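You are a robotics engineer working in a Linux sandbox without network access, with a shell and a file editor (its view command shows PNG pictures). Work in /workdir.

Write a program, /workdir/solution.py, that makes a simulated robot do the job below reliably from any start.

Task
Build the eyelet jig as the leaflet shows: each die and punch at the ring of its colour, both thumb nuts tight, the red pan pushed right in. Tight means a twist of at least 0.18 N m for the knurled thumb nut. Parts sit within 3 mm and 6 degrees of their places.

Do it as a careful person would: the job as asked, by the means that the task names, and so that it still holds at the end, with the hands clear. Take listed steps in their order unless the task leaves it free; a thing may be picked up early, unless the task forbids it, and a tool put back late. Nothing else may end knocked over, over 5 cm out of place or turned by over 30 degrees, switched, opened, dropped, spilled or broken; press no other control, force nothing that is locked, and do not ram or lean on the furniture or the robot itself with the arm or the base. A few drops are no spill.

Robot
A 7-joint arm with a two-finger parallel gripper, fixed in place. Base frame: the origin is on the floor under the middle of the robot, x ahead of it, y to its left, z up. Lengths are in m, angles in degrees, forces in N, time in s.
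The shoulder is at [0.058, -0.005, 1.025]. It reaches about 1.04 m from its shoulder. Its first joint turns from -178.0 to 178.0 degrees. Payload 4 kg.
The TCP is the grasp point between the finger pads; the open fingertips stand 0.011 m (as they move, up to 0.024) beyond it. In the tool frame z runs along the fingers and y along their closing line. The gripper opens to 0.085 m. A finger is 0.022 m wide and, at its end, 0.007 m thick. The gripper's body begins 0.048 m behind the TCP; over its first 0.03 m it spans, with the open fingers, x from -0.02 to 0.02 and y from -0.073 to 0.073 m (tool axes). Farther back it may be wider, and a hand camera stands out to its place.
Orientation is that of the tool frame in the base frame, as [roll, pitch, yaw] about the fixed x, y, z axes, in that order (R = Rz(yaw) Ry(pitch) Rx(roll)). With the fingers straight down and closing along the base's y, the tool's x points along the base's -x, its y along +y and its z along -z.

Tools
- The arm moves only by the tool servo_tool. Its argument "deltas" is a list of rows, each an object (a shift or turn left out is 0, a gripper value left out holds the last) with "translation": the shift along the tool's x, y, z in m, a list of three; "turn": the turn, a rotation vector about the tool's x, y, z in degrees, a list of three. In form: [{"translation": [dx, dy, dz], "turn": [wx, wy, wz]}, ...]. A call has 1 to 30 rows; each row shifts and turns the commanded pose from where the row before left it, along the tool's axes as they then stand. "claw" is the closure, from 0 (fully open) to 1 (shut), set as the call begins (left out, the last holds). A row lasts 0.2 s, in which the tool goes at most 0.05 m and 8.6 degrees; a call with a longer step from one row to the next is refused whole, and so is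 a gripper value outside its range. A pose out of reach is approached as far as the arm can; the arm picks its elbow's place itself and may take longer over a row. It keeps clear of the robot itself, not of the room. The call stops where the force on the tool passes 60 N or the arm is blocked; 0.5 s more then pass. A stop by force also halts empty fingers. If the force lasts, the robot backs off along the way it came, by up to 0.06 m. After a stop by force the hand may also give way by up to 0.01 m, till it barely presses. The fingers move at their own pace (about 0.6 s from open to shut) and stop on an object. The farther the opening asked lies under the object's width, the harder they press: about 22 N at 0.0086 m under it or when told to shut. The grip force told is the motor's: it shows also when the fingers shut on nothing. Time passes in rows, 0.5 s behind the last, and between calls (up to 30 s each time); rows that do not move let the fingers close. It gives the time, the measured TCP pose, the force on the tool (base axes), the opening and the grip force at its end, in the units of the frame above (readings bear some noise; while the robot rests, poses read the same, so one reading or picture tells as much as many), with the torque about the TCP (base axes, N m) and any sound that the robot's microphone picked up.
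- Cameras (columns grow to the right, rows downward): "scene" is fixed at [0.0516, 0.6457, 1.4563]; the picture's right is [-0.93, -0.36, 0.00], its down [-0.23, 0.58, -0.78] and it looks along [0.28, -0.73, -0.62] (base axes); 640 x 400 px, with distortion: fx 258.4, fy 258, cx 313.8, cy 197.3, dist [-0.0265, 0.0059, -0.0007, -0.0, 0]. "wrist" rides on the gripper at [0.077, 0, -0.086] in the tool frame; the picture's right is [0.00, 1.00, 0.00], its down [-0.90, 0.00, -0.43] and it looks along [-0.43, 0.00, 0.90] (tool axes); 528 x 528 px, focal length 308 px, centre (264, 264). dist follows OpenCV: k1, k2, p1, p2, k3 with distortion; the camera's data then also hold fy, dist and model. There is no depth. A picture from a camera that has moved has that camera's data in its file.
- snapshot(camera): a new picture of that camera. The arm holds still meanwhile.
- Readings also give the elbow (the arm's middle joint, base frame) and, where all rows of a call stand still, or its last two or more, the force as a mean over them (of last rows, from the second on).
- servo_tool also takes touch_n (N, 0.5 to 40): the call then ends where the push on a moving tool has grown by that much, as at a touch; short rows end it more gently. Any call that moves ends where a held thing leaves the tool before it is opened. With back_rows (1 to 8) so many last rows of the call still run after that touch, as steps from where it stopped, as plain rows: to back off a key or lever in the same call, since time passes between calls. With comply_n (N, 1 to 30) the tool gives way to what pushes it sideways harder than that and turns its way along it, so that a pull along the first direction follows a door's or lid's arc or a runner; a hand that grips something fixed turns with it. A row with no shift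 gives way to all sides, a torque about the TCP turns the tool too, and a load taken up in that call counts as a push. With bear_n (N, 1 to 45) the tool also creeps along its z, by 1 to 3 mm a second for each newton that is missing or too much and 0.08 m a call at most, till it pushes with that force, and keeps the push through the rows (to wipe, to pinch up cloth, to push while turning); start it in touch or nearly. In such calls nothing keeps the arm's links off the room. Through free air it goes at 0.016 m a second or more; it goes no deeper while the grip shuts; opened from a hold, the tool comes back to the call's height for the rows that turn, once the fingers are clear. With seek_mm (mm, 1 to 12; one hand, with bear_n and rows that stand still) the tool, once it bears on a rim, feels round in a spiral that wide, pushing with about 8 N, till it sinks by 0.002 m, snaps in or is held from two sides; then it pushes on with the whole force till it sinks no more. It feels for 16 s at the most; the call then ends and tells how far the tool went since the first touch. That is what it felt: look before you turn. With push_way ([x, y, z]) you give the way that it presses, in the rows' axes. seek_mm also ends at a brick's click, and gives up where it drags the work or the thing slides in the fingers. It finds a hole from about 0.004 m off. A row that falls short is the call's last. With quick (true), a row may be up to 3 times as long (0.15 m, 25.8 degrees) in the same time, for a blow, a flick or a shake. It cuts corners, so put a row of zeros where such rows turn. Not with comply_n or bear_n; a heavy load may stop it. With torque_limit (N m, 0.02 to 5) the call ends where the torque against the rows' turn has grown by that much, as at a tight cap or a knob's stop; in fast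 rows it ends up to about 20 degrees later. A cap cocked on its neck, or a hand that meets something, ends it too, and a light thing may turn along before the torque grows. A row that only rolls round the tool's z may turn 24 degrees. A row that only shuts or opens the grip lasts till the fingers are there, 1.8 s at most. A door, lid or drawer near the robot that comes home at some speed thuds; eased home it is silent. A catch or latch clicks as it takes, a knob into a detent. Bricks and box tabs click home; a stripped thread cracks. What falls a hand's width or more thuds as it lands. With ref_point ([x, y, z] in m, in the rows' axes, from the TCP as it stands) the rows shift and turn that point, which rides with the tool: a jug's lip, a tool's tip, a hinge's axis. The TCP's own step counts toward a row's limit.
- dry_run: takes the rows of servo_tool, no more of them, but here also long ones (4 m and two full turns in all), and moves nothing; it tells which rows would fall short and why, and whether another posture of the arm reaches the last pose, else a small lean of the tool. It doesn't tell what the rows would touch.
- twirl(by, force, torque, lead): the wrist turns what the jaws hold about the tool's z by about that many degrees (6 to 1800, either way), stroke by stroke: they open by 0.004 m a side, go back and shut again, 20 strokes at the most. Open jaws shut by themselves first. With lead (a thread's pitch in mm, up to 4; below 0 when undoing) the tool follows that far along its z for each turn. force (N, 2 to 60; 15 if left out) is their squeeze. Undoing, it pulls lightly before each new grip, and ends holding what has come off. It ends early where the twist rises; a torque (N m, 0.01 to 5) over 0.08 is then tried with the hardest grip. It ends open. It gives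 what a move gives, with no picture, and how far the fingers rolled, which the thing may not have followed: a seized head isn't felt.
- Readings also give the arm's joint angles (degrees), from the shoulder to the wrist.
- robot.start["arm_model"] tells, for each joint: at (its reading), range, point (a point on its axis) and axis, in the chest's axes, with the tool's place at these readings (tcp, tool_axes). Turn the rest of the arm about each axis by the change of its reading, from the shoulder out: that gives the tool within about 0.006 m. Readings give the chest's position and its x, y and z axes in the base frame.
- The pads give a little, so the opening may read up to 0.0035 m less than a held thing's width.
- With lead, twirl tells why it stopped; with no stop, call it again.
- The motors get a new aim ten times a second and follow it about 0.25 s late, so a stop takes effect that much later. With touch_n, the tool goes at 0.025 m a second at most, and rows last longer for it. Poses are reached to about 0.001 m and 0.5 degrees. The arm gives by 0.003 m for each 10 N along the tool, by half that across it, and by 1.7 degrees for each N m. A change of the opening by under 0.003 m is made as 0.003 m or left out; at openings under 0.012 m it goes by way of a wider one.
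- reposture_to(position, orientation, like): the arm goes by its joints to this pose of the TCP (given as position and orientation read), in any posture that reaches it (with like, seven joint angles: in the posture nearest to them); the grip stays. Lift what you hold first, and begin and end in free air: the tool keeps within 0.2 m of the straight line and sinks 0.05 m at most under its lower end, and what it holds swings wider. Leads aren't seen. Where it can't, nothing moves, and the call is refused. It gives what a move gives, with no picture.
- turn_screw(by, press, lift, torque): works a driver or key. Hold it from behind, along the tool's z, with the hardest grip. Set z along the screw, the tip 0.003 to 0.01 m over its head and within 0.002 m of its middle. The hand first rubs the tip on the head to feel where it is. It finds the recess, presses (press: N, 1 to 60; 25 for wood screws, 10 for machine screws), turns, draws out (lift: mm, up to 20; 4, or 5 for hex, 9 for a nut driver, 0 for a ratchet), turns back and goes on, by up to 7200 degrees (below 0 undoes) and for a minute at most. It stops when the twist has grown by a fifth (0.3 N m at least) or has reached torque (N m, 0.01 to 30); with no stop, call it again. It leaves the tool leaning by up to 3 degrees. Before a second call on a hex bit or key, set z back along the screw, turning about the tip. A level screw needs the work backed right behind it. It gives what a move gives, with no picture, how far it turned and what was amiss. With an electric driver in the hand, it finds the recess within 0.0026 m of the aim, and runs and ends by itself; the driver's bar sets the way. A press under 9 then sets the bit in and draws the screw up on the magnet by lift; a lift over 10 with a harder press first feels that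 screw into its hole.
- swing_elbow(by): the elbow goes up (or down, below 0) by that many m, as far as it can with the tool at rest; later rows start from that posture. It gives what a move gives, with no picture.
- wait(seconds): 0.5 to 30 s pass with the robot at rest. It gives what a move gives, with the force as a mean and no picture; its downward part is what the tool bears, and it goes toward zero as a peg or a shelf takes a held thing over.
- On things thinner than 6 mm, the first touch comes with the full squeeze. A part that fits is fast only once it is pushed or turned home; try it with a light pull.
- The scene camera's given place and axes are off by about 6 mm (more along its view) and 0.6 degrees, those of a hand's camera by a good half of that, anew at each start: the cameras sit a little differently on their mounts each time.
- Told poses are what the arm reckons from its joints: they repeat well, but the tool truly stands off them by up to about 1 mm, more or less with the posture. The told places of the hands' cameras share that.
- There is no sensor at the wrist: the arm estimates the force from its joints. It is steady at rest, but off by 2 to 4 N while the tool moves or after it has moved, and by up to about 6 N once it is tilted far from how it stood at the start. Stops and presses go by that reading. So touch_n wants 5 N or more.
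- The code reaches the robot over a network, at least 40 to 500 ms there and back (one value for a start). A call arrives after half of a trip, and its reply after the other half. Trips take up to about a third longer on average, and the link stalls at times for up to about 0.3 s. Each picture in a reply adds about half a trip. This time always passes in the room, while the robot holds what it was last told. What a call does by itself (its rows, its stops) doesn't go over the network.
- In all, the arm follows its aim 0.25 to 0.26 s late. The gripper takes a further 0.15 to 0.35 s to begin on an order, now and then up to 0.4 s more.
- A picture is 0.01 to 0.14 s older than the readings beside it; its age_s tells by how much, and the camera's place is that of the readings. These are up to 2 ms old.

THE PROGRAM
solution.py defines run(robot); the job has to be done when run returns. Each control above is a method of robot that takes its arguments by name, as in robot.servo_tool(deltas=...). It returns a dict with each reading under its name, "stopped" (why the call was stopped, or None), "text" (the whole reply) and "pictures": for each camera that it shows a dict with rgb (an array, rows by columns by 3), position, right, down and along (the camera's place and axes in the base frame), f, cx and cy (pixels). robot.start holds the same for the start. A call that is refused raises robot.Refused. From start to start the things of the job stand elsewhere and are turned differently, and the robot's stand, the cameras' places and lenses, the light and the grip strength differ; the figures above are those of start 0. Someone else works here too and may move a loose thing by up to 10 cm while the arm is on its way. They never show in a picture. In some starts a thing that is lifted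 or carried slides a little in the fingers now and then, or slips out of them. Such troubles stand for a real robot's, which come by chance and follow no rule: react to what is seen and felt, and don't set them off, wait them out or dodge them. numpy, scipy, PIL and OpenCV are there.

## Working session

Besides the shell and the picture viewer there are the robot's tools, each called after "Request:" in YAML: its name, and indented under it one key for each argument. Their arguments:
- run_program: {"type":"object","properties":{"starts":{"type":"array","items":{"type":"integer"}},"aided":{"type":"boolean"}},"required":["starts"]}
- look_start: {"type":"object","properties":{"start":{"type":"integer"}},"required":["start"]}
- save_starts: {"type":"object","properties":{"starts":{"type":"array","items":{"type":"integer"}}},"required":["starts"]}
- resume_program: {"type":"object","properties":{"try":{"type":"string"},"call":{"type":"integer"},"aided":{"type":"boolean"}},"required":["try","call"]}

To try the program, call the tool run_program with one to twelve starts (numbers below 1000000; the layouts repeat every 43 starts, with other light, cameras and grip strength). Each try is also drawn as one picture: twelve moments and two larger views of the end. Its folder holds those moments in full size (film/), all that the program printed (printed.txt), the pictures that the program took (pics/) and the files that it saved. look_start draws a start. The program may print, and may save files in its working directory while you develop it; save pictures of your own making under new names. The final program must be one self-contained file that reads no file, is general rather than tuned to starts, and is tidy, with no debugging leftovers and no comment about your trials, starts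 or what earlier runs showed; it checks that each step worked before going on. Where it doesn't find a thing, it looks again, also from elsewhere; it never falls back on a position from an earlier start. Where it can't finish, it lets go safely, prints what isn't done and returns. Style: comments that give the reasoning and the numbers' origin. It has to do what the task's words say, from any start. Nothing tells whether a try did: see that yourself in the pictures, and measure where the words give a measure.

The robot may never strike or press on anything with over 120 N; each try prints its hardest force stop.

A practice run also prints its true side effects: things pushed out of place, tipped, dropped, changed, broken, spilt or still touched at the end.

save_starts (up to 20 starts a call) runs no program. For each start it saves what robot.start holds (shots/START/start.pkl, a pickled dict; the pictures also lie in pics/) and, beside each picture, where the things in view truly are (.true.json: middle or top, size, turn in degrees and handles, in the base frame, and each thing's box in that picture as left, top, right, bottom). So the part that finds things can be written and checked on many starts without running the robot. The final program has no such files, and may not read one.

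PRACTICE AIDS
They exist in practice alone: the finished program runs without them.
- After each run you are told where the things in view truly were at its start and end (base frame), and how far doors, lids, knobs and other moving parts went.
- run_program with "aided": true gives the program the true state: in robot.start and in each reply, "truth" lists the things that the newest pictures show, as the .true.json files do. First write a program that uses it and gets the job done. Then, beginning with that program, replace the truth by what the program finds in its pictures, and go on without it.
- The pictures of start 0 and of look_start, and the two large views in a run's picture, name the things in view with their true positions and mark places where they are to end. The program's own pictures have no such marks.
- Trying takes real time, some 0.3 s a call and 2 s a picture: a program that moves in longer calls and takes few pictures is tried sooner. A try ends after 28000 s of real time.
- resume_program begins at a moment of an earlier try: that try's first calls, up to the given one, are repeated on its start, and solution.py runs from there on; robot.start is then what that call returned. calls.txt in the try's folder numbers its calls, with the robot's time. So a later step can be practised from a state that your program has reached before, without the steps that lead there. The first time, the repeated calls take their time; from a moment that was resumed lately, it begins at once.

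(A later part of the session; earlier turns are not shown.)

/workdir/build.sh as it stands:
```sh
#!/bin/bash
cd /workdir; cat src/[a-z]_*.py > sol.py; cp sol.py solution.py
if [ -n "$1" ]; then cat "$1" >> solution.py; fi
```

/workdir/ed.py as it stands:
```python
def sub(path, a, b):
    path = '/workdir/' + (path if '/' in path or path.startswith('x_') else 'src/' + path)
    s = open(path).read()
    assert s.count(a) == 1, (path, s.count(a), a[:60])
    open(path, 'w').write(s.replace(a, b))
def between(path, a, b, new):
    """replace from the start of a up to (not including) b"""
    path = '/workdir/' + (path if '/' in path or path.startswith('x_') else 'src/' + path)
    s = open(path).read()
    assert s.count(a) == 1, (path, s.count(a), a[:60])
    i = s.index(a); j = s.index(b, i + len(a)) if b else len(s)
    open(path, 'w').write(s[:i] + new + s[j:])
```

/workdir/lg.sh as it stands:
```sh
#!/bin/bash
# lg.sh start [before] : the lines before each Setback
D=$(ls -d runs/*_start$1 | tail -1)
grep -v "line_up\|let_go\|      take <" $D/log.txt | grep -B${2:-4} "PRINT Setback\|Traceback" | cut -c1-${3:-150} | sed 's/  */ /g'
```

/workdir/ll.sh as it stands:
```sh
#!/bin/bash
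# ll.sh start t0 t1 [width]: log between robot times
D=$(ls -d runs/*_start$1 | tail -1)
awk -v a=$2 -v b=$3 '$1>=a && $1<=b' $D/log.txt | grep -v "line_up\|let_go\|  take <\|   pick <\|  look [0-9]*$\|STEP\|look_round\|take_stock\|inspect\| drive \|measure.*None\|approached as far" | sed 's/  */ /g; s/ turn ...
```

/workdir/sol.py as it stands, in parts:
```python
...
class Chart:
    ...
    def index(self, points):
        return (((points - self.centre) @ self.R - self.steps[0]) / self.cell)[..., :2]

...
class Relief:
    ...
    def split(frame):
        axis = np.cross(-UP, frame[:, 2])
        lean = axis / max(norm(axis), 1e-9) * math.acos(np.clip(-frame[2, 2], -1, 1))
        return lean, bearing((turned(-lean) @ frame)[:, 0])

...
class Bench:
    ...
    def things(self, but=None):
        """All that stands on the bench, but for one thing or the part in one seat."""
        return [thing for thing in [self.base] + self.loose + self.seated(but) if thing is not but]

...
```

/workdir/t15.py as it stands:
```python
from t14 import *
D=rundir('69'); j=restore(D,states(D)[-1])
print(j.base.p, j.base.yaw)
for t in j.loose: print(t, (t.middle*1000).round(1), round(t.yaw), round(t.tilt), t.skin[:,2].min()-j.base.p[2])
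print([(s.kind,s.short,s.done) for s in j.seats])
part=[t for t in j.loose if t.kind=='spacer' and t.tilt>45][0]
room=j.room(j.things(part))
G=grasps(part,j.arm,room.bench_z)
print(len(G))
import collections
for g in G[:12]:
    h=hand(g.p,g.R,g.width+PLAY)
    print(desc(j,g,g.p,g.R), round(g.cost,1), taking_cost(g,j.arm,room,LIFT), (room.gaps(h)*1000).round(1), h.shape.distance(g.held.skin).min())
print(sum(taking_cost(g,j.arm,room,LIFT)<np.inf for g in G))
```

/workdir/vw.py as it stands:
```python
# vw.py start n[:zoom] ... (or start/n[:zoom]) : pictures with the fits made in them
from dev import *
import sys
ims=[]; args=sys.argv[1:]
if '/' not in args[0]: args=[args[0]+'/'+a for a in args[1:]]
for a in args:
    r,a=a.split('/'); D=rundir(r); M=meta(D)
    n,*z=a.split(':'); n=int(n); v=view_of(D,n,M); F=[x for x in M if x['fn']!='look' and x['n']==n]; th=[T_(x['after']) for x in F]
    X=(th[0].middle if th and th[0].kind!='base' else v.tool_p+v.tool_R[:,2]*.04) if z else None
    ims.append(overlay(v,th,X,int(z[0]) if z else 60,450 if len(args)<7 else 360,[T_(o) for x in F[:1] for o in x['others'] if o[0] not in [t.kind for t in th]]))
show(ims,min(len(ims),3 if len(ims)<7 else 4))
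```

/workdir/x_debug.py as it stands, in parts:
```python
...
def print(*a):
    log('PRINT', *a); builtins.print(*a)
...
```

```bash
cd /workdir; cat >> t15.py <<'EOF'
g=j.ground; im=np.dstack([(g.room<0)*255,(g.inland>0)*120,(g.inland<0)*60]).astype('u1')
for t in j.things():
    for u in g.chart.index(t.skin): im[int(u[0]),int(u[1])]=(255,255,255)
im=cv2.resize(im[::-1,::-1],(800,800),interpolation=cv2.INTER_NEAREST); cv2.imwrite('pics/m.png',im)
EOF
OMP_NUM_THREADS=1 python3 t15.py >/dev/null; grep -n "survey\|PRINT\|take_stock" runs/020_start69/log.txt | cut -c1-200; ls runs/020_start69/*.pk
```

```text
13:  69.2  survey .
14:  69.2    take_stock . . 0.34
25: 123.9    take_stock . . 0.34
36: 155.2  PRINT Setback: the fingers missed the bridge
46: 182.6      take_stock . . 0.08
50: 182.6      survey
66: 219.9        take_stock . . 0.34
109: 327.9      take_stock . . 0.08
206: 497.3  PRINT Setback: stopped in row 5: the held thing left the tool
216: 521.7      take_stock . . 0.08
240: 561.1  PRINT Setback: the spacer can't be gripped
251: 588.9      take_stock . . 0.08
258: 588.9  PRINT Setback: the spacer can't be gripped
269: 613.2      take_stock . . 0.08
276: 613.2  PRINT Setback: the spacer can't be gripped
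287: 636.9      take_stock . . 0.08
294: 636.9  PRINT Setback: the spacer can't be gripped
303: 659.8      take_stock . . 0.08
310: 659.8  PRINT Setback: the spacer can't be gripped
319: 682.2      take_stock . . 0.08
326: 682.2  PRINT Setback: the spacer can't be gripped
337: 706.5      take_stock . . 0.08
344: 706.5  PRINT Setback: the spacer can't be gripped
355: 730.2      take_stock . . 0.08
362: 730.2  PRINT Setback: the spacer can't be gripped
363: 732.9  PRINT Not done: steel spacer, steel bridge, steel nut, steel nut, brass punch, black punch
runs/020_start69/ground.pk
runs/020_start69/meta.pk
runs/020_start69/state120.pk
runs/020_start69/state146.pk
runs/020_start69/state176.pk
runs/020_start69/state199.pk
runs/020_start69/state224.pk
runs/020_start69/state243.pk
runs/020_start69/state272.pk
runs/020_start69/state298.pk
runs/020_start69/state322.pk
runs/020_start69/state336.pk
runs/020_start69/state349.pk
runs/020_start69/state362.pk
runs/020_start69/state373.pk
runs/020_start69/state384.pk
runs/020_start69/state397.pk
runs/020_start69/state410.pk
runs/020_start69/state70.pk
```

View /workdir/pics/m.png

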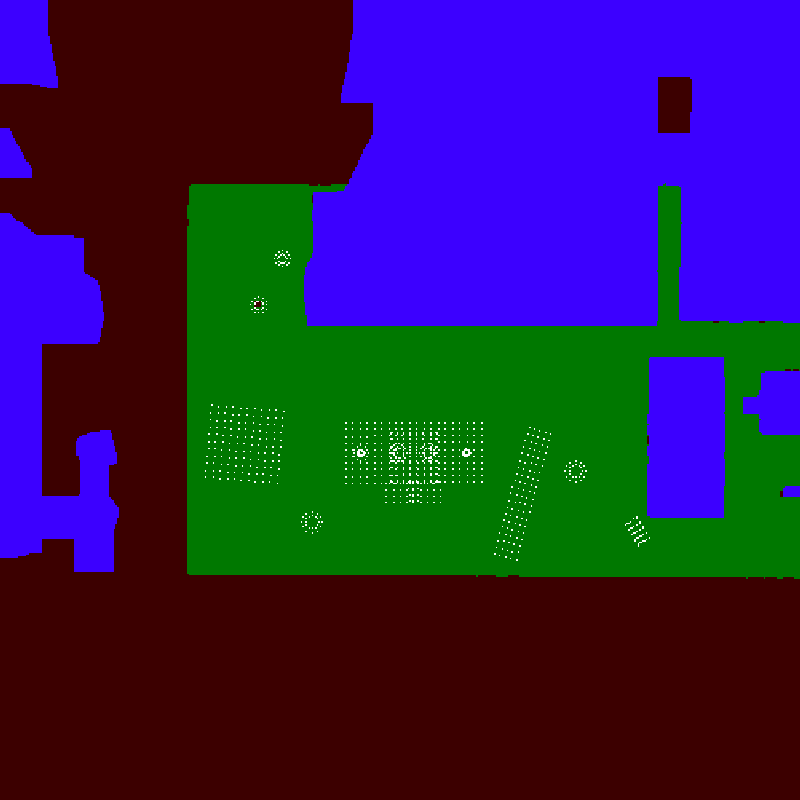

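```bash
cd /workdir; python3 - <<'EOF'
from ed import *
between('f_plan.py','GRIPS = {','    "bridge": [','''GRIPS = {
    "die": [(0, 21.6, (0, 0, 11), (0, 0, 20.7), 0)],
    "punch": [(0, 19.6, (0, 0, 52.5), (0, 0, 62.5), 0), (0, 10.8, (0, 0, 20), (0, 0, 38), 6)],
    "spacer": [(0, 18.4, (0, 0, 8), (0, 0, 29.8), 0), (2, 29.8, (0, -9, 15), (0, 9, 15), 4)],
    "nut": [(0, 25.4, (0, 0, 5), (0, 0, 14), 0), (2, 14, (0, -8, 7), (0, 8, 7), 4)],
''')
EOF
./build.sh x_debug.py; export OMP_NUM_THREADS=1; (time python3 t14.py 69 -1) 2>&1 | tail -20 & (time python3 t14.py 47 0) > /tmp/b.txt 2>&1; wait; cat /tmp/b.txt
```

```text
  spacer        89 h-29 t0 r0.63 s0.0 c4.0 gap10 -> h-23 t-0 r0.60 s0.0 gap32 ASIDE tilt90 c1.3 [n36 g38, n11 g11 hi2 max43] 12s
  spacer        90 h66 t-10 r0.60 s0.0 c1.2 gap34 -> h69 t80 r0.65 s0.0 gap3 [n25 g54, n26 g7 hi10 max110] 1s
  bridge         0 h-1 t0 r0.62 s0.0 c0.0 gap8 -> h-89 t0 r0.65 s0.0 gap34 [n32 g17, n22 g7 hi16 max109] 0s
  nut            0 h-71 t0 r0.66 s0.0 c0.0 gap68 -> h-79 t0 r0.65 s0.0 gap3 [n13 g34, n29 g7 hi13 max109] 0s
  nut            0 h-102 t0 r0.58 s0.0 c0.0 gap25 -> h-98 t0 r0.66 s0.0 gap3 [n10 g39, n26 g7 hi12 max109] 0s
  black punch    0 h-40 t60 r0.89 s0.1 c7.6 gap6 -> h-73 t60 r0.65 s0.0 gap10 [n25 g15, n35 g7 hi23 max111] 1s
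  brass punch    0 h-13 t30 r0.85 s0.0 c3.8 gap29 -> h-61 t30 r0.65 s0.0 gap11 [n25 g52, n25 g7 hi12 max97] 1s

real	0m15.181s
user	0m15.055s
sys	0m0.043s
  SLIDE [-30.     0.15] 0 c0.0 [n16 g26] 1s
  pan            0 h-99 t0 r0.50 s0.0 c0.0 gap20 -> h25 t0 r0.63 s0.0 gap2 [n38 g36, n28 g5 hi15 max51] 0s
  black die      0 h-128 t0 r0.61 s0.0 c3.5 gap84 -> h-110 t0 r0.57 s0.0 gap3 [n28 g34, n27 g7 hi9 max56] 2s
  brass die      0 h-125 t0 r0.58 s0.0 c3.5 gap110 -> h-91 t0 r0.59 s0.0 gap3 [n16 g22, n24 g7 hi12 max61] 2s
  spacer         0 h-113 t-10 r0.73 s0.0 c1.3 gap7 -> h-117 t-10 r0.61 s0.0 gap9 [n17 g27, n26 g7 hi11 max109] 1s
  spacer         0 h-91 t0 r0.57 s0.0 c0.0 gap20 -> h-84 t0 r0.55 s0.0 gap5 [n14 g21, n24 g7 hi12 max109] 0s
  bridge         0 h78 t0 r0.45 s0.0 c0.0 gap44 -> h117 t0 r0.58 s0.0 gap34 [n31 g15, n22 g7 hi12 max109] 0s
  nut            0 h-89 t0 r0.65 s0.0 c0.0 gap13 -> h-87 t0 r0.61 s0.0 gap3 [n38 g28, n20 g7 hi12 max109] 0s
  nut            0 h-82 t0 r0.50 s0.0 c0.0 gap68 -> h-84 t0 r0.55 s0.0 gap3 [n12 g39, n26 g7 hi14 max109] 0s
  brass punch    0 h-119 t0 r0.71 s0.1 c0.2 gap25 -> h-106 t0 r0.59 s0.0 gap8 [n8 g41, n25 g7 hi11 max97] 0s
  black punch    0 h-115 t0 r0.69 s0.0 c0.0 gap25 -> h-95 t0 r0.57 s0.0 gap8 [n14 g51, n22 g7 hi11 max97] 1s

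real	0m9.210s
user	0m9.058s
sys	0m0.116s
```

Request:
run_program:
  starts: [43,47,69,50,73,59]
  aided: true

```text
start 43: the program ran to its end; ended at 1160 s after 480 calls; force stops 0; side effects: none; picture: runs/021_start43/film.png
truly, at the start (base frame, m): eyelet jig base middle [0.746, 0.188, 0.787], turned 96.0 degrees; slug pan middle [0.614, 0.289, 0.747], turned 6.0 degrees; brass die middle [0.689, 0.312, 0.75], turned 2.0 degrees; brass punch middle [0.774, 0.428, 0.778], turned -90.0 degrees; black die middle [0.609, 0.378, 0.75], turned -79.0 degrees; black punch middle [0.753, 0.35, 0.773], turned 171.0 degrees; guide bridge middle [0.579, 0.06, 0.748], turned 141.0 degrees; spacer tube middle [0.639, 0.21, 0.755], turned 133.0 degrees; spacer tube middle [0.692, 0.056, 0.755], turned 166.0 degrees; knurled thumb nut middle [0.741, -0.002, 0.747], turned 2.0 degrees; knurled thumb nut middle [0.625, -0.065, 0.747], turned 160.0 degrees; red collar template middle [0.496, 0.579, 0.752], turned -65.0 degrees
truly, at the end (base frame, m): eyelet jig base middle [0.646, 0.151, 0.787], turned 105.0 degrees; slug pan middle [0.653, 0.152, 0.753], turned 105.0 degrees; brass die middle [0.64, 0.13, 0.775], turned -13.0 degrees; brass punch middle [0.639, 0.13, 0.819], turned -120.0 degrees; black die middle [0.63, 0.166, 0.775], turned -94.0 degrees; black punch middle [0.629, 0.166, 0.819], turned 66.0 degrees; guide bridge middle [0.634, 0.148, 0.814], turned 105.0 degrees; spacer tube middle [0.617, 0.212, 0.791], turned 133.0 degrees; spacer tube middle [0.652, 0.085, 0.791], turned -179.0 degrees; knurled thumb nut middle [0.652, 0.084, 0.829], turned -24.0 degrees; knurled thumb nut middle [0.617, 0.212, 0.829], turned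 165.0 degrees; eyelet jig leaflet middle [0.906, 0.2, 0.88], turned -90.0 degrees; disc peg board middle [0.677, -0.155, 0.753], turned -90.0 degrees; punch block middle [0.748, 0.403, 0.752], turned -90.0 degrees
Setback: the pan is not where it was
Setback: the black punch has shifted in the fingers
The jig is built.
cpu 67 t 1159.7 looks 93 done 10

start 47: the program ran to its end; ended at 1017 s after 416 calls; force stops 0; side effects: none; picture: runs/021_start47/film.png
truly, at the start (base frame, m): eyelet jig base middle [0.666, 0.138, 0.787], turned 131.0 degrees; slug pan middle [0.506, 0.251, 0.747], turned 18.0 degrees; brass die middle [0.534, 0.331, 0.75], turned 155.0 degrees; brass punch middle [0.682, 0.34, 0.778], turned -78.0 degrees; black die middle [0.538, 0.373, 0.75], turned -141.0 degrees; black punch middle [0.692, 0.291, 0.778], turned -78.0 degrees; guide bridge middle [0.509, 0.06, 0.748], turned 86.0 degrees; spacer tube middle [0.785, -0.093, 0.755], turned -26.0 degrees; spacer tube middle [0.634, 0.006, 0.755], turned -138.0 degrees; knurled thumb nut middle [0.558, -0.068, 0.747], turned 85.0 degrees; knurled thumb nut middle [0.714, -0.015, 0.747], turned 48.0 degrees; red collar template middle [0.446, 0.529, 0.752], turned -65.0 degrees; large pocket template middle [0.527, 0.53, 0.752], turned 10.0 degrees
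truly, at the end (base frame, m): eyelet jig base middle [0.637, 0.137, 0.787], turned 131.0 degrees; slug pan middle [0.641, 0.141, 0.753], turned 131.0 degrees; brass die middle [0.641, 0.115, 0.775], turned 173.0 degrees; brass punch middle [0.64, 0.114, 0.819], turned -82.0 degrees; black die middle [0.616, 0.144, 0.775], turned -146.0 degrees; black punch middle [0.616, 0.143, 0.819], turned -67.0 degrees; guide bridge middle [0.628, 0.129, 0.814], turned 131.0 degrees; spacer tube middle [0.672, 0.079, 0.791], turned -19.0 degrees; spacer tube middle [0.585, 0.179, 0.791], turned -112.0 degrees; knurled thumb nut middle [0.585, 0.179, 0.829], turned 88.0 degrees; knurled thumb nut middle [0.671, 0.08, 0.829], turned 36.0 degrees; punch block middle [0.662, 0.31, 0.752], turned -78.0 degrees; eyelet jig leaflet middle [0.856, 0.15, 0.88], turned -90.0 degrees; tension disc middle [0.549, -0.18, 0.761], turned 90.0 degrees; tension disc middle [0.601, -0.18, 0.761], turned 90.0 degrees; tension disc middle [0.653, -0.18, 0.761], turned 90.0 degrees
Setback: stopped in row 8: the held thing left the tool
Setback: the fingers missed the spacer
The jig is built.
cpu 57 t 1016.5 looks 81 done 10

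start 69: the program ran to its end; ended at 1218 s after 475 calls; force stops 0; side effects: none; picture: runs/021_start69/film.png
truly, at the start (base frame, m): eyelet jig base middle [0.76, 0.0, 0.787], turned -90.0 degrees; slug pan middle [0.599, 0.075, 0.747], turned -30.0 degrees; brass die middle [0.693, 0.139, 0.75], turned 67.0 degrees; brass punch middle [0.891, 0.179, 0.773], turned 21.0 degrees; black die middle [0.692, 0.222, 0.763], turned -94.0 degrees; black punch middle [0.949, 0.15, 0.773], turned -155.0 degrees; guide bridge middle [0.643, -0.094, 0.748], turned -70.0 degrees; spacer tube middle [0.765, -0.131, 0.755], turned -13.0 degrees; spacer tube middle [0.658, -0.273, 0.755], turned -136.0 degrees; knurled thumb nut middle [0.613, -0.213, 0.747], turned 0.0 degrees; knurled thumb nut middle [0.685, -0.218, 0.747], turned -99.0 degrees; punch block middle [0.717, 0.196, 0.752], turned -94.0 degrees
truly, at the end (base frame, m): eyelet jig base middle [0.689, -0.018, 0.787], turned -90.0 degrees; slug pan middle [0.683, -0.018, 0.753], turned -90.0 degrees; brass die middle [0.701, 0.001, 0.775], turned 50.0 degrees; brass punch middle [0.701, 0.001, 0.819], turned -38.0 degrees; black die middle [0.701, -0.038, 0.775], turned -109.0 degrees; black punch middle [0.701, -0.037, 0.819], turned 155.0 degrees; guide bridge middle [0.701, -0.018, 0.814], turned -90.0 degrees; spacer tube middle [0.701, 0.047, 0.791], turned 1.0 degrees; spacer tube middle [0.701, -0.084, 0.791], turned -121.0 degrees; knurled thumb nut middle [0.701, -0.084, 0.829], turned -10.0 degrees; knurled thumb nut middle [0.701, 0.048, 0.829], turned -107.0 degrees; punch block middle [0.717, 0.195, 0.752], turned -94.0 degrees; eyelet jig leaflet middle [0.948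, -0.099, 0.88], turned -90.0 degrees; tension disc middle [0.649, -0.33, 0.761], turned 90.0 degrees; tension disc middle [0.701, -0.33, 0.761], turned 90.0 degrees; tension disc middle [0.753, -0.33, 0.761], turned 90.0 degrees
The jig is built.
cpu 100 t 1217.8 looks 100 done 10

start 50: the program ran to its end; ended at 1202 s after 497 calls; force stops 0; side effects: none; picture: runs/021_start50/film.png
truly, at the start (base frame, m): eyelet jig base middle [0.715, 0.118, 0.787], turned 87.0 degrees; slug pan middle [0.583, 0.224, 0.747], turned -176.0 degrees; brass die middle [0.661, 0.247, 0.75], turned 158.0 degrees; brass punch middle [0.796, 0.329, 0.773], turned 24.0 degrees; black die middle [0.637, 0.31, 0.75], turned 71.0 degrees; black punch middle [0.748, 0.25, 0.778], turned -90.0 degrees; guide bridge middle [0.572, 0.081, 0.748], turned 116.0 degrees; spacer tube middle [0.717, -0.122, 0.755], turned -128.0 degrees; spacer tube middle [0.751, -0.019, 0.755], turned -74.0 degrees; knurled thumb nut middle [0.62, -0.069, 0.747], turned 7.0 degrees; knurled thumb nut middle [0.765, -0.079, 0.747], turned 63.0 degrees; tension disc middle [0.599, -0.23, 0.761], turned 90.0 degrees
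truly, at the end (base frame, m): eyelet jig base middle [0.662, 0.086, 0.787], turned 107.0 degrees; brass die middle [0.656, 0.065, 0.775], turned -112.0 degrees; brass punch middle [0.657, 0.065, 0.819], turned 12.0 degrees; black die middle [0.645, 0.101, 0.775], turned 58.0 degrees; black punch middle [0.645, 0.1, 0.819], turned -123.0 degrees; guide bridge middle [0.651, 0.082, 0.814], turned 107.0 degrees; spacer tube middle [0.632, 0.145, 0.791], turned -95.0 degrees; spacer tube middle [0.671, 0.02, 0.791], turned -71.0 degrees; knurled thumb nut middle [0.631, 0.145, 0.829], turned 1.0 degrees; knurled thumb nut middle [0.67, 0.019, 0.829], turned 40.0 degrees; punch block middle [0.722, 0.275, 0.752], turned -90.0 degrees; eyelet jig leaflet middle [0.906, 0.1, 0.88], turned -90.0 degrees; tension disc middle [0.599, -0.23, 0.761], turned 90.0 degrees; tension disc middle [0.651, -0.23, 0.761], turned 90.0 degrees; tension disc middle [0.703, -0.23, 0.761], turned 90.0 degrees; tension disc middle [0.755, -0.23, 0.761], turned 90.0 degrees
The jig is built.
cpu 79 t 1201.4 looks 98 done 10

start 73: the program ran to its end; ended at 1617 s after 650 calls; force stops 0; side effects: none; picture: runs/021_start73/film.png
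truly, at the start (base frame, m): eyelet jig base middle [0.71, 0.15, 0.787], turned -90.0 degrees; slug pan middle [0.586, 0.292, 0.747], turned -97.0 degrees; brass die middle [0.643, 0.306, 0.75], turned 149.0 degrees; brass punch middle [0.76, 0.398, 0.773], turned 72.0 degrees; black die middle [0.631, 0.4, 0.75], turned -152.0 degrees; black punch middle [0.748, 0.3, 0.778], turned -90.0 degrees; guide bridge middle [0.548, 0.029, 0.748], turned -79.0 degrees; spacer tube middle [0.532, 0.222, 0.755], turned -150.0 degrees; spacer tube middle [0.617, 0.171, 0.755], turned 85.0 degrees; knurled thumb nut middle [0.642, -0.065, 0.747], turned 1.0 degrees; knurled thumb nut middle [0.767, -0.033, 0.747], turned 148.0 degrees; red collar template middle [0.496, 0.529, 0.752], turned -65.0 degrees; large pocket template middle [0.577, 0.53, 0.752], turned 10.0 degrees; punch block middle [0.722, 0.325, 0.752], turned -90.0 degrees
truly, at the end (base frame, m): eyelet jig base middle [0.678, 0.133, 0.787], turned -80.0 degrees; slug pan middle [0.673, 0.132, 0.753], turned -80.0 degrees; brass die middle [0.687, 0.153, 0.775], turned -133.0 degrees; brass punch middle [0.687, 0.154, 0.819], turned 82.0 degrees; black die middle [0.694, 0.116, 0.775], turned -171.0 degrees; black punch middle [0.637, 0.12, 0.767], turned -19.0 degrees; guide bridge middle [0.69, 0.135, 0.814], turned -80.0 degrees; spacer tube middle [0.702, 0.07, 0.791], turned -169.0 degrees; spacer tube middle [0.679, 0.2, 0.791], turned 80.0 degrees; knurled thumb nut middle [0.702, 0.07, 0.829], turned -11.0 degrees; knurled thumb nut middle [0.678, 0.2, 0.829], turned 58.0 degrees; tension disc middle [0.599, -0.18, 0.761], turned 90.0 degrees; tension disc middle [0.599, -0.23, 0.758], turned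 90.0 degrees; tension disc middle [0.651, -0.18, 0.761], turned 90.0 degrees; tension disc middle [0.651, -0.23, 0.758], turned 90.0 degrees; tension disc middle [0.703, -0.18, 0.761], turned 90.0 degrees
Setback: the nut has shifted in the fingers
Setback: the punch is not in its seat
Setback: no punch is to be seen
Setback: no punch is to be seen
Setback: no punch is to be seen
Not done: black punch
cpu 127 t 1616.9 looks 172 done 9

start 59: the program ran to its end; ended at 1163 s after 474 calls; force stops 0; side effects: none; picture: runs/021_start59/film.png
truly, at the start (base frame, m): eyelet jig base middle [0.66, 0.15, 0.787], turned -90.0 degrees; slug pan middle [0.511, 0.262, 0.747], turned 126.0 degrees; brass die middle [0.562, 0.351, 0.75], turned 84.0 degrees; brass punch middle [0.793, 0.353, 0.773], turned -116.0 degrees; black die middle [0.581, 0.389, 0.75], turned 77.0 degrees; black punch middle [0.678, 0.281, 0.778], turned -91.0 degrees; guide bridge middle [0.558, 0.027, 0.748], turned -86.0 degrees; spacer tube middle [0.628, -0.022, 0.755], turned -124.0 degrees; spacer tube middle [0.545, 0.139, 0.755], turned -45.0 degrees; knurled thumb nut middle [0.674, 0.023, 0.747], turned 70.0 degrees; knurled thumb nut middle [0.506, -0.048, 0.747], turned 162.0 degrees; red collar template middle [0.446, 0.529, 0.752], turned -65.0 degrees; punch block middle [0.652, 0.306, 0.752], turned -91.0 degrees; large pocket template middle [0.527, 0.53, 0.752], turned 10.0 degrees
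truly, at the end (base frame, m): eyelet jig base middle [0.66, 0.151, 0.787], turned -90.0 degrees; slug pan middle [0.655, 0.151, 0.753], turned -90.0 degrees; brass die middle [0.673, 0.17, 0.775], turned 133.0 degrees; brass punch middle [0.673, 0.17, 0.819], turned -116.0 degrees; black die middle [0.673, 0.132, 0.775], turned 48.0 degrees; black punch middle [0.673, 0.131, 0.819], turned -106.0 degrees; guide bridge middle [0.673, 0.151, 0.814], turned -90.0 degrees; spacer tube middle [0.672, 0.085, 0.791], turned -110.0 degrees; spacer tube middle [0.673, 0.216, 0.791], turned -46.0 degrees; knurled thumb nut middle [0.673, 0.216, 0.829], turned 59.0 degrees; knurled thumb nut middle [0.672, 0.084, 0.829], turned 148.0 degrees; eyelet jig leaflet middle [0.84, 0.058, 0.88], turned -88.0 degrees; punch block middle [0.652, 0.306, 0.752], turned -91.0 degrees; tension disc middle [0.601, -0.18, 0.761], turned 90.0 degrees; tension disc middle [0.653, -0.18, 0.761], turned 90.0 degrees; tension disc middle [0.549, -0.18, 0.761], turned 90.0 degrees
Setback: the fingers missed the black die
Setback: the die is not in its seat
The jig is built.
cpu 69 t 1162.7 looks 87 done 10
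```

```bash
cd /workdir; ./lg.sh 73 12 170 | head -70
```

```text
 568.5 fit base 0.61 d[-0.6 0.1 0. ] turn[0. 0. 0.1]
 568.5 measure [steel bridge 0] 0 a0.80 p0.95
 568.5 STEP 291
 568.5 fit_in <nut [768.1 -33.1 741.2] y0 t0> G(h150 t0 held[ 0. 0. 26.1]) Goal<nut [679.5 198.9 823.2] y70 t0> [steel nut -66]
 568.5 pick <nut [768.1 -33.1 741.2] y0 t0> G(h150 t0 held[ 0. 0. 26.1])
 574.8 look 68
 574.8 fit nut 0.62 d[0.2 0.4 0. ] turn[0. 0. 0.]
 586.4 -> w24.8 f38.8 held[ 0.1 0. 26.2]
 586.4 look 69
 586.4 fit nut 0.58 d[-0.7 0.8 -0. ] turn[0. 0. 0.]
 595.4 look 70
 595.4 fit_held nut 0.35 d[ 0.3 -0. -0.3] turn[0. 0. 0.]
 595.4 PRINT Setback: the nut has shifted in the fingers
--
1262.2 fit_held black punch 0.66 d[ 0.1 -0.2 0.1] turn[0. 0. 0.]
1262.2 fit base 0.68 d[ 0.1 -0. 0. ] turn[ 0. 0. -0.1]
1267.1 drive [black punch 19]
1269.3 ! [693.1 115.7 897. ] F [0.2, -0.7, 0.6] ['stopped in row 6: the force on the tool changed by as much as was asked; the commanded pos']
1286.7 ! [693.4 117.6 894.8] F [4.3, 0.3, 7.8] ['the tool went since the first touch: [0.0001, 0.0017, -0.0021]']
1290.6 ! [693.5 118. 894.4] F [1.7, -0.9, 0.8] ['stopped in row 5: the force on the tool changed by as much as was asked; the commanded pos']
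1297.2 ! [690.5 114.5 886.3] F [0.3, -0.6, -0.7] ['the tool went since the first touch: [-0.0032, -0.0039, -0.0078]', 'stopped in row 3: it sank and bears again, o
1303.9 -> True rel[ 1.5 -4.1 -1.2]
1303.9 inspect [black punch 19] 0.0
1308.2 look 100
1308.2 fit base 0.67 d[ 0.1 -0.2 0. ] turn[-0. -0. 0.]
1308.2 measure [black punch 19] None a0.10 p0.44
1308.2 PRINT Setback: the punch is not in its seat
--
1381.5 look 119
1389.0 look 120
1392.0 look 121
1396.4 look 122
1399.3 look 123
1403.8 look 124
1403.8 take_stock . . 0.34
1403.8 fit base 0.73 d[0. 0. 0.] turn[ 0. -0. 0.]
1403.8 measure [black punch 19] None a0.08 p0.22
1403.8 -> <base [691.1 135.3 741.2] y-80 t0> <block [721.6 326.5 741.2] y-0 t0> <pan [685.9 134.4 746.2] y-80 t0> <brass die [687.6 154. 766.2] y-80 t0> <black 
1403.8 -> [brass die -19]
1403.8 STEP 544
1403.8 PRINT Setback: no punch is to be seen
--
1487.0 look 143
1496.3 look 144
1500.6 look 145
1503.5 look 146
1506.4 look 147
1509.2 look 148
1509.2 take_stock . . 0.34
1509.2 fit base 0.75 d[ 0.1 -0.1 -0. ] turn[-0. -0. 0.]
1509.2 measure [black punch 19] None a0.02 p0.29
1509.2 -> <base [691.2 135.2 741.2] y-80 t0> <block [721.7 326.1 741.2] y0 t0> <pan [686. 134.3 746.2] y-80 t0> <brass die [687.7 153.9 766.2] y-80 t0> <black d
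1509.2 -> [brass die -19]
1509.2 STEP 598
1509.2 PRINT Setback: no punch is to be seen
--
1588.4 look 167
1595.9 look 168
1598.9 look 169
1601.8 look 170
1604.8 look 171
1609.4 look 172
1609.4 take_stock . . 0.34
1609.4 fit base 0.74 d[ 0. 0. -0.] turn[0. 0. 0.]
1609.4 measure [black punch 19] None a0.07 p0.22
1609.4 -> <base [691.1 135.2 741.2] y-80 t0> <block [721.7 326.4 741.2] y-0 t0> <pan [686. 134.3 746.2] y-80 t0> <brass die [687.7 153.9 766.2] y-80 t0> <black 
1609.4 -> [brass die -19]
1609.4 STEP 649
1609.4 PRINT Setback: no punch is to be seen
```

```bash
cd /workdir; for s in 43 47 59; do echo == $s; ./lg.sh $s 7 150; done
```

```text
== 43
 173.4 measure [red pan 0] None a-0.21 p0.00
 173.4 -> <base [634.6 146.7 739.5] y105 t0> <bridge [578.5 58.6 739.5] y141 t0> <pan [612.5 299.6 739.5] y6 t0> <block [748. 402.1 739.5] y0
 173.4 STEP 90
 173.4 fit_in <pan [612.5 299.6 739.5] y6 t0> G(h-84 t0 held[-49. 0. 26.]) Goal<pan [639.6 148. 745.7] y105 t0> [red pan 0]
 173.4 pick <pan [612.5 299.6 739.5] y6 t0> G(h-84 t0 held[-49. 0. 26.])
 179.1 look 26
 179.1 fit pan 0.07 d[ 3.9 0.5 -0. ] turn[0. 0. 3.2]
 179.1 PRINT Setback: the pan is not where it was
--
1009.4 ! [629.7 164.1 896.1] F [1.0, 1.1, -0.4] ['stopped in row 7: the force on the tool changed by as much as was asked; the commanded pos']
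1022.3 ! [629.1 167.1 889. ] F [1.0, -1.6, -1.3] ['the tool went since the first touch: [-0.0007, 0.0029, -0.0069]', 'stopped in row 3: it sank
1025.5 ! [629.2 167.3 888.3] F [0.6, -1.2, -2.1] ['stopped in row 5: the force on the tool changed by as much as was asked; the commanded pos']
1031.6 ! [624.5 166.5 851.1] F [1.4, 0.2, 0.2] ['the tool went since the first touch: [-0.005, -0.002, -0.0341]', 'stopped in row 3: it sank an
1034.1 -> False rel[ 1.2 9.1 -5.1]
1039.2 look 77
1039.2 fit_held black punch 0.31 d[ 0.9 -0.1 5.3] turn[ 0. -1.3 -0. ]
1039.2 PRINT Setback: the black punch has shifted in the fingers
== 47
 189.3 pick <brass die [534.3 331.3 739.8] y1 t0> G(h-90 t0 held[ 0. 0. 36.7])
 196.5 look 30
 196.5 fit brass die 0.83 d[ 0.1 -0.2 0. ] turn[0. 0. 0.]
 204.4 -> w22.0 f20.7 held[-0.3 0. 36.3]
 204.4 look 31
 204.4 fit brass die 0.77 d[0. 0.1 0. ] turn[0. 0. 0.]
 207.9 ! [576. 293.2 794.1] F [-0.9, -0.5, -0.7] ['stopped in row 8: the held thing left the tool; the commanded pose is now the measured one'
 207.9 PRINT Setback: stopped in row 8: the held thing left the tool
--
 263.1 fit base 0.73 d[ 0.4 -0.1 -0. ] turn[ 0. -0. 0.1]
 263.1 measure [brass die -19] 0 a0.78 p0.92
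 263.1 STEP 163
 263.1 fit_in <spacer [785.7 -92.8 739.8] y0 t0> G(h-120 t-10 held[ 3.3 -0. 37.5]) Goal<spacer [672. 79.7 775.8] y161 t0> [steel spacer -66]
 263.1 pick <spacer [785.7 -92.8 739.8] y0 t0> G(h-120 t-10 held[ 3.3 -0. 37.5])
 275.2 look 40
 275.2 fit spacer 0.78 d[ 0.2 0.1 -0. ] turn[0. 0. 0.]
 285.1 PRINT Setback: the fingers missed the spacer
== 59
 190.2 fit base 0.75 d[-0.2 0.2 0. ] turn[0. 0. 0.3]
 190.2 measure [red pan 0] 0 a0.56 p0.97
 190.2 STEP 98
 190.2 fit_in <black die [580.1 390.3 739.9] y0 t0> G(h-90 t0 held[ 0. 0. 36.7]) Goal<black die [671.8 132.7 764.9] y-30 t0> [black die 19]
 190.2 pick <black die [580.1 390.3 739.9] y0 t0> G(h-90 t0 held[ 0. 0. 36.7])
 207.2 look 24
 207.2 fit black die 0.84 d[-0.2 0.5 -0. ] turn[0. 0. 0.]
 215.8 PRINT Setback: the fingers missed the black die
--
 394.7 drive [brass die -19]
 397.4 ! [672.4 160.4 801.7] F [-0.7, 0.9, -0.6] ['stopped in row 10: the force on the tool changed by as much as was asked; the commanded po']
 397.4 -> True rel[ 0.3 -0.5 0.7]
 397.4 inspect [brass die -19] 0.0
 401.5 look 45
 401.5 fit base 0.65 d[ 0.2 0.1 -0.3] turn[-0. 0. -0.]
 401.5 measure [brass die -19] None a0.04 p0.00
 401.5 PRINT Setback: the die is not in its seat
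```

```bash
cd /workdir; ./ll.sh 73 1215 1345 190; ./ll.sh 43 960 1040 190;  python3 vw.py 73/98 73/99 73/100 43/75 43/76 43/77
```

```text
1220.5 ! [683.2 151.9 857.2] F [1.0, 0.1, -0.2] ['TOUCH
1220.5 -> True rel[-0.2 0.4 0.]
1224.9 fit base 0.67 d[0.3 0.1 0.1] turn[0. 0. -0.1]
1224.9 measure [brass punch -19] 0 a0.73 p0.98
1224.9 fit_in <black punch [748.9 300.7 746.2] y0 t0> G(h45 t10 held[-10. -0. 73.5]) Goal<black punch [694.6 115.9 787.2] y160 t0> [black punch 19]
1231.0 fit black punch 0.74 d[-0.5 0.6 -0.1]
1243.2 -> w19.6 f38.8 held[-10.3 -0. 73.5]
1243.2 fit black punch 0.58 d[-0.3 0.5 -0.1]
1252.6 fit_held black punch 0.75 d[3.1 -0.1 -0.4] turn[0. 3. 0.]
1252.6 fit base 0.68 d[0.4 -0.4 0.1] turn[-0. -0. 0.2]
1257.4 fit_held black punch 0.72 d[2. 0.5 0.5] turn[0. 2.2 -0.]
1257.4 fit base 0.68 d[0. 0.2 0.] turn[0. -0. -0.]
1262.2 fit_held black punch 0.66 d[0.1 -0.2 0.1]
1262.2 fit base 0.68 d[0.1 -0. 0.] turn[0. 0. -0.1]
1269.3 ! [693.1 115.7 897.] F [0.2, -0.7, 0.6] ['TOUCH
1286.7 ! [693.4 117.6 894.8] F [4.3, 0.3, 7.8] ['the tool went since the first touch: [0.0001, 0.0017, -0.0021]']
1290.6 ! [693.5 118. 894.4] F [1.7, -0.9, 0.8] ['TOUCH
1297.2 ! [690.5 114.5 886.3] F [0.3, -0.6, -0.7] ['the tool went since the first touch: [-0.0032, -0.0039, -0.0078]', 'stopped in row 3: it sank and bears again, or is held from two sides; t
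1303.9 -> True rel[1.5 -4.1 -1.2]
1308.2 fit base 0.67 d[0.1 -0.2 0.]
1308.2 PRINT Setback: the punch is not in its seat
1308.2 recover
1329.1 fit base 0.70 d[0.2 -0.4 0.1] turn[0. 0.1 0.2]
1329.1 -> <base [691.2 135. 741.2] y-80 t0> <block [721.5 326.6 741.2] y0 t0> <pan [686.1 134.1 746.2] y-80 t0> <brass die [687.9 153.7 766.2] y-80 t0> <black die [694.6 116.3 766.2] y-80 t0
1329.1 survey
 963.6 fit_held brass punch 0.72 d[0.5 -0.2 0.]
 963.6 fit base 0.75 d[-0.4 -0.1 -0.2]
 967.3 fit_held brass punch 0.70 d[0. 0. -0.3]
 967.3 fit base 0.66 d[0.2 -0.3 0.1] turn[-0. -0. 0.1]
 973.3 ! [634.9 129.1 856.6] F [-0.4, -0.3, 0.4] ['TOUCH
 973.3 -> True rel[-0.1 -0.4 0.6]
 976.9 fit base 0.75 d[-0.2 0.1 -0.1] turn[0. 0. -0.]
 976.9 measure [brass punch -19] 0 a0.76 p0.93
 976.9 fit_in <black punch [753.3 348. 739.5] y1 t0> G(h30 t10 held[-10. -0. 73.5]) Goal<black punch [629.1 165.5 785.5] y165 t0> [black punch 19]
 981.4 fit black punch 0.72 d[0.1 -0.2 0.]
 990.0 -> w20.0 f30.9 held[-10. -0. 73.9]
 990.0 fit black punch 0.69 d[-0.4 0.1 -0.1]
 997.7 fit_held black punch 0.77 d[3. -0.3 0.5] turn[-0. 3.3 0.]
 997.7 fit base 0.66 d[-0.4 0.3 -0.1] turn[0. -0. -0.1]
1000.0 fit_held black punch 0.75 d[3. 0.2 -0.1] turn[0. 2.3 -0.]
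1000.0 fit base 0.69 d[0.1 0.1 0.] turn[0. -0. -0.1]
1003.7 fit_held black punch 0.63 d[-0.3 -0. 0.]
1003.7 fit base 0.71 d[-0.4 0.4 -0.] turn[0. 0. -0.]
1009.4 ! [629.7 164.1 896.1] F [1.0, 1.1, -0.4] ['TOUCH
1022.3 ! [629.1 167.1 889.] F [1.0, -1.6, -1.3] ['the tool went since the first touch: [-0.0007, 0.0029, -0.0069]', 'stopped in row 3: it sank and bears again, or is held from two sides; the
1025.5 ! [629.2 167.3 888.3] F [0.6, -1.2, -2.1] ['TOUCH
1031.6 ! [624.5 166.5 851.1] F [1.4, 0.2, 0.2] ['the tool went since the first touch: [-0.005, -0.002, -0.0341]', 'stopped in row 3: it sank and bears again, or is held from two sides; the c
1034.1 -> False rel[1.2 9.1 -5.1]
1039.2 fit_held black punch 0.31 d[0.9 -0.1 5.3] turn[0. -1.3 -0.]
1039.2 PRINT Setback: the black punch has shifted in the fingers
1039.2 recover
```

View /workdir/pics/m.png

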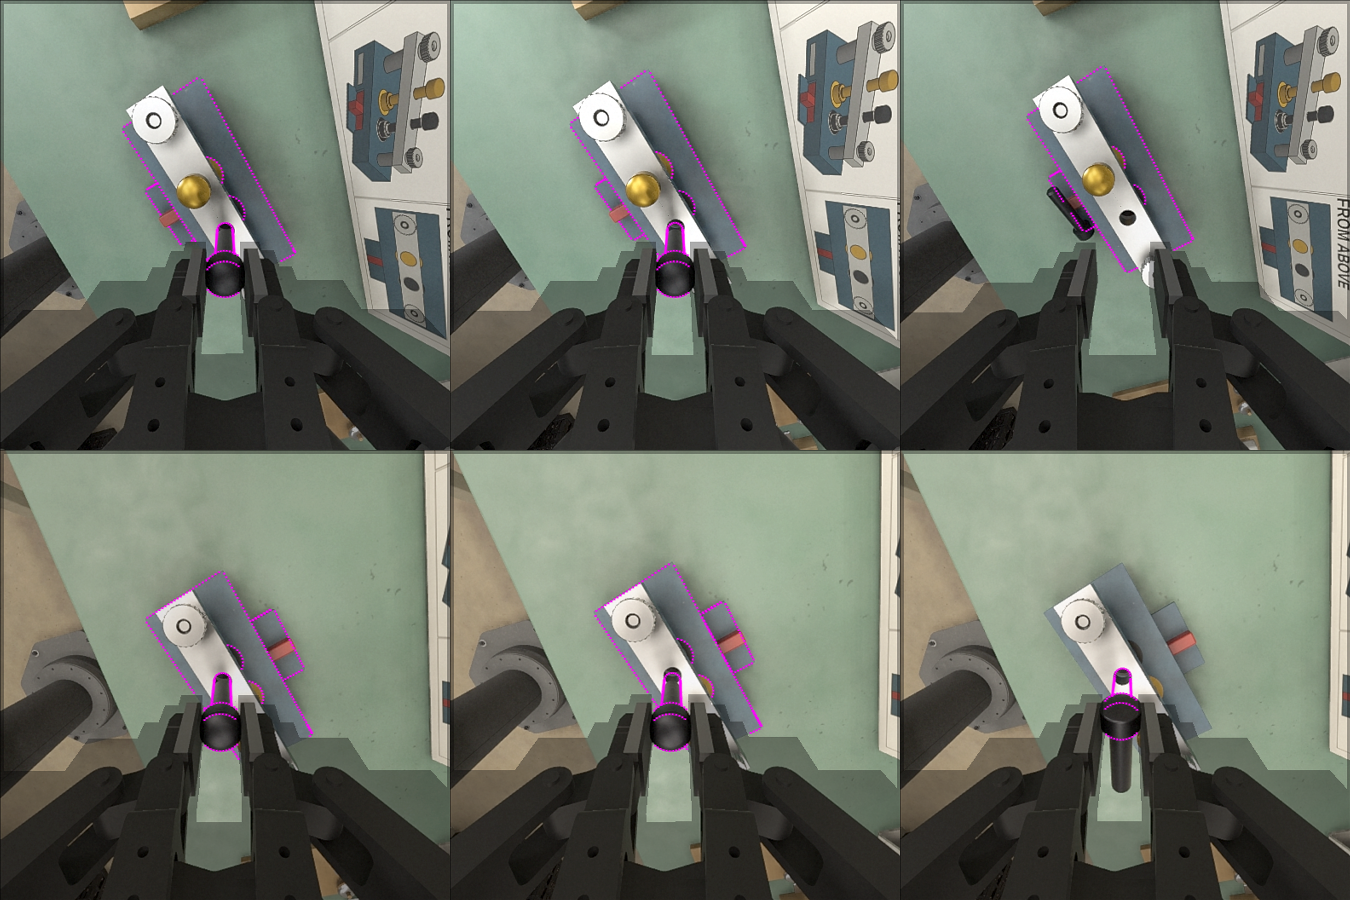

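```bash
cd /workdir; grep -h "fit_held" runs/02*/log.txt runs/018*/log.txt runs/019*/log.txt | sed 's/[][]/ /g; s/ d / /; s/turn//' | python3 -c "
import sys,collections,numpy as np
S=collections.defaultdict(list)
for l in sys.stdin:
    w=l.split(); v=list(map(float,w[-7:])); S[' '.join(w[2:-7])].append(v)
for k,v in S.items():
    v=np.array(v); print(k,len(v),'score',np.percentile(v[:,0],[0,10,50]).round(2),'big:',[tuple(x[[0,1,3,5]].tolist()) for x in v if np.abs(x[1:4]).max()>1.2 or abs(x[5])>.5])
"; ./ll.sh 59 205 260 220;  ./ll.sh 59 370 430 260; ./ll.sh 47 205 310 200
```

```text
spacer 33 score [0.62 0.64 0.69] big: [(0.64, -1.3, 0.3, 0.0)]
black die 27 score [0.58 0.59 0.69] big: []
brass die 25 score [0.  0.6 0.7] big: [(0.68, -1.1, 1.8, -3.0), (0.78, -1.9, 0.1, 0.0), (0.71, -0.8, -0.0, 4.5), (0.74, 1.5, 0.1, 0.0)]
pan 25 score [0.47 0.5  0.59] big: [(0.86, -0.9, 1.4, 0.0), (0.59, 3.9, -24.5, -30.5), (0.86, 0.6, 1.4, 0.0), (0.86, -0.6, 1.8, 0.0), (0.61, 6.2, -26.3, -31.9), (0.6, 5.0, -25.1, -29.7), (0.59, 6.4, -27.8, -32.6), (0.61, 6.2, -26.1, -31.6), (0.86, -0.0, 1.8, 0.0)]
bridge 14 score [0.77 0.77 0.8 ] big: []
nut 28 score [0.35 0.52 0.64] big: [(0.68, 0.7, 3.0, 1.5)]
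brass punch 13 score [0.64 0.65 0.72] big: []
black punch 28 score [0.31 0.54 0.74] big: [(0.77, 3.0, 0.5, 3.3), (0.75, 3.0, -0.1, 2.3), (0.31, 0.9, 5.3, -1.3), (0.74, 3.4, 0.6, 3.9), (0.54, 3.8, 1.4, 4.7), (0.58, -13.3, -3.0, -13.8), (0.77, -1.1, -2.9, -2.7), (0.77, -1.6, -3.3, -3.0), (0.81, 1.7, -7.6, -3.4), (0.77, 1.1, 5.2, 4.6), (0.75, 3.1, -0.4, 3.0), (0.72, 2.0, 0.5, 2.2)]
 207.2 fit black die 0.84 d[-0.2 0.5 -0.]
 215.8 PRINT Setback: the fingers missed the black die
 215.8 recover
 237.3 -> <base [671.9 151.7 739.9] y-90 t0> <bridge [557.7 27.9 739.9] y94 t0> <block [653. 308. 739.9] y-1 t0> <spacer [627.7 -20.8 739.9] y0 t0> <black punch [677.5 281.9 744.9] y0 t0> <brass punch [792.7 354.4 739.9]
 237.3 fit_in <black die [524.9 369.6 739.9] y0 t0> G(h-60 t0 held[0. 0. 36.7]) Goal<black die [671.8 132.7 764.9] y-0 t0> [black die 19]
 256.5 fit black die 0.84 d[-0.3 0.1 -0.]
 378.6 -> w22.1 f33.5 held[20.9 -0. 31.]
 378.6 fit brass die 0.44 d[0.1 0.4 0.]
 388.6 fit_held brass die 0.49 d[-0.2 0.5 0.]
 388.6 fit base 0.67 d[0.7 -0.3 -0.8] turn[0. -0. 0.]
 397.4 ! [672.4 160.4 801.7] F [-0.7, 0.9, -0.6] ['TOUCH
 397.4 -> True rel[0.3 -0.5 0.7]
 401.5 fit base 0.65 d[0.2 0.1 -0.3]
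 401.5 PRINT Setback: the die is not in its seat
 401.5 recover
 424.1 fit base 0.79 d[0. 0.6 0.2] turn[-0. 0. -0.1]
 424.1 measure [brass die -19] 0.0 a0.77 p0.90
 424.1 -> <base [672.1 151.7 739.9] y-90 t0> <bridge [557.7 27.9 739.9] y94 t0> <block [653. 308. 739.9] y-1 t0> <spacer [627.7 -20.8 739.9] y0 t0> <black punch [677.5 281.9 744.9] y0 t0> <brass punch [792.7 354.4 739.9] y0 t0> <nut [673.7 24.7 739.9] y-0 t0> 
 424.1 fasten [brass die -19]
 429.9 fit base 0.75 d[-0.5 0.3 0.] turn[0. -0. 0.2]
 207.9 ! [576. 293.2 794.1] F [-0.9, -0.5, -0.7] ['stopped in row 8: the held thing left the tool; the commanded pose is now the measured one']
 207.9 PRINT Setback: stopped in row 8: the held thing left the tool
 207.9 recover
 229.3 fit base 0.77 d[-0.5 -0.2 0.1]
 229.3 -> <base [628.6 128.8 739.8] y131 t0> <bridge [509.1 60. 739.8] y87 t0> <block [660.9 310.8 739.8] y12 t0> <spacer [634.2 5.4 739.8] y0 t0> <black punch [692.7 291.2 744.8] y1 t0> <nut [558.9 -
 229.3 fit_in <brass die [555.5 314.3 739.8] y0 t0> G(h90 t0 held[0. 0. 36.7]) Goal<brass die [641.1 114.5 764.8] y11 t0> [brass die -19]
 239.3 fit brass die 0.84 d[0.1 0.5 0.]
 247.1 -> w22.0 f20.5 held[-0.9 0. 37.6]
 247.1 fit brass die 0.71 d[-0.3 0.6 0.]
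 253.8 fit_held brass die 0.71 d[0.1 0.2 -0.1]
 253.8 fit base 0.71 d[0.1 0.1 0.] turn[0. 0. -0.1]
 259.6 ! [640.4 116.1 802.5] F [-0.4, 0.7, 0.2] ['TOUCH
 259.6 -> True rel[0.1 -0.4 0.3]
 263.1 fit base 0.73 d[0.4 -0.1 -0.] turn[0. -0. 0.1]
 263.1 measure [brass die -19] 0 a0.78 p0.92
 263.1 fit_in <spacer [785.7 -92.8 739.8] y0 t0> G(h-120 t-10 held[3.3 -0. 37.5]) Goal<spacer [672. 79.7 775.8] y161 t0> [steel spacer -66]
 275.2 fit spacer 0.78 d[0.2 0.1 -0.]
 285.1 PRINT Setback: the fingers missed the spacer
 285.1 recover
 304.4 -> <base [628.6 129.4 739.8] y131 t0> <bridge [509.1 60. 739.8] y87 t0> <block [660.9 310.8 739.8] y12 t0> <spacer [634.2 5.4 739.8] y0 t0> <black punch [692.7 291.2 744.8] y1 t0> <nut [558.9 -
 304.4 fit_in <spacer [766.8 -177.4 739.8] y-0 t0> G(h135 t-10 held[3.3 -0. 35.5]) Goal<spacer [672. 79.7 775.8] y56 t0> [steel spacer -66]
 310.0 fit spacer 0.80 d[-0. 0.6 0.]
```

```bash
cd /workdir; grep -B1 "fit_held pan.*turn.*-[23][0-9]\.\|fit_held brass die.*turn.* -*[34]\.\|fit_held nut.* 3\. \|fit_held black punch.*turn\[ *-*0\. *-*[1-9]" runs/02*/log.txt runs/018*/log.txt runs/019*/log.txt | sed 's/runs.//; s/.log.txt//; s/  */ /g' | grep -v "^--" | paste - - | cut -c1-150
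```

```text
020_start47- 479.6 look 75	020_start47: 479.6 fit_held brass die 0.68 d[-1.1 -0.2 1.8] turn[-0. -3. -0.]
020_start64- 345.6 look 42	020_start64: 345.6 fit_held pan 0.59 d[ 3.9 -0. -24.5] turn[ -0. -30.5 0. ]
021_start43- 997.7 look 74	021_start43: 997.7 fit_held black punch 0.77 d[ 3. -0.3 0.5] turn[-0. 3.3 0. ]
021_start43-1000.0 look 75	021_start43:1000.0 fit_held black punch 0.75 d[ 3. 0.2 -0.1] turn[ 0. 2.3 -0. ]
021_start43-1039.2 look 77	021_start43:1039.2 fit_held black punch 0.31 d[ 0.9 -0.1 5.3] turn[ 0. -1.3 -0. ]
021_start50-1107.5 look 88	021_start50:1107.5 fit_held black punch 0.74 d[ 3.4 -0.3 0.6] turn[-0. 3.9 0. ]
021_start50-1167.9 look 91	021_start50:1167.9 fit_held black punch 0.54 d[ 3.8 -0.2 1.4] turn[-0. 4.7 -0. ]
021_start50-1169.2 look 92	021_start50:1169.2 fit_held black punch 0.58 d[-13.3 0.7 -3. ] turn[ -0. -13.8 0. ]
021_start59- 314.2 look 35	021_start59: 314.2 fit_held brass die 0.71 d[-0.8 -0.1 -0. ] turn[ 0. 4.5 -0. ]
021_start69- 523.7 look 73	021_start69: 523.7 fit_held nut 0.68 d[0.7 0. 3. ] turn[ 0. 1.5 -0. ]
021_start69-1036.2 look 86	021_start69:1036.2 fit_held black punch 0.77 d[-1.1 0.1 -2.9] turn[-0. -2.7 0. ]
021_start69-1039.3 look 87	021_start69:1039.3 fit_held black punch 0.77 d[-1.6 0.3 -3.3] turn[-0. -3. 0.]
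021_start69-1123.7 look 89	021_start69:1123.7 fit_held black punch 0.81 d[ 1.7 0.1 -7.6] turn[-0. -3.4 0. ]
021_start69-1125.1 look 90	021_start69:1125.1 fit_held black punch 0.77 d[1.1 0.2 5.2] turn[ 0. 4.6 -0. ]
021_start73-1252.6 look 97	021_start73:1252.6 fit_held black punch 0.75 d[ 3.1 -0.1 -0.4] turn[0. 3. 0.]
021_start73-1257.4 look 98	021_start73:1257.4 fit_held black punch 0.72 d[2. 0.5 0.5] turn[ 0. 2.2 -0. ]
018_start43- 331.3 look 38	018_start43: 331.3 fit_held pan 0.61 d[ 6.2 -0. -26.3] turn[ 0. -31.9 0. ]
018_start43- 478.6 look 53	018_start43: 478.6 fit_held pan 0.60 d[ 5. -0. -25.1] turn[ -0. -29.7 -0. ]
018_start43- 683.5 look 73	018_start43: 683.5 fit_held pan 0.59 d[ 6.4 0. -27.8] turn[ -0. -32.6 0. ]
018_start43- 783.4 look 83	018_start43: 783.4 fit_held pan 0.61 d[ 6.2 -0. -26.1] turn[ 0. -31.6 -0. ]
```

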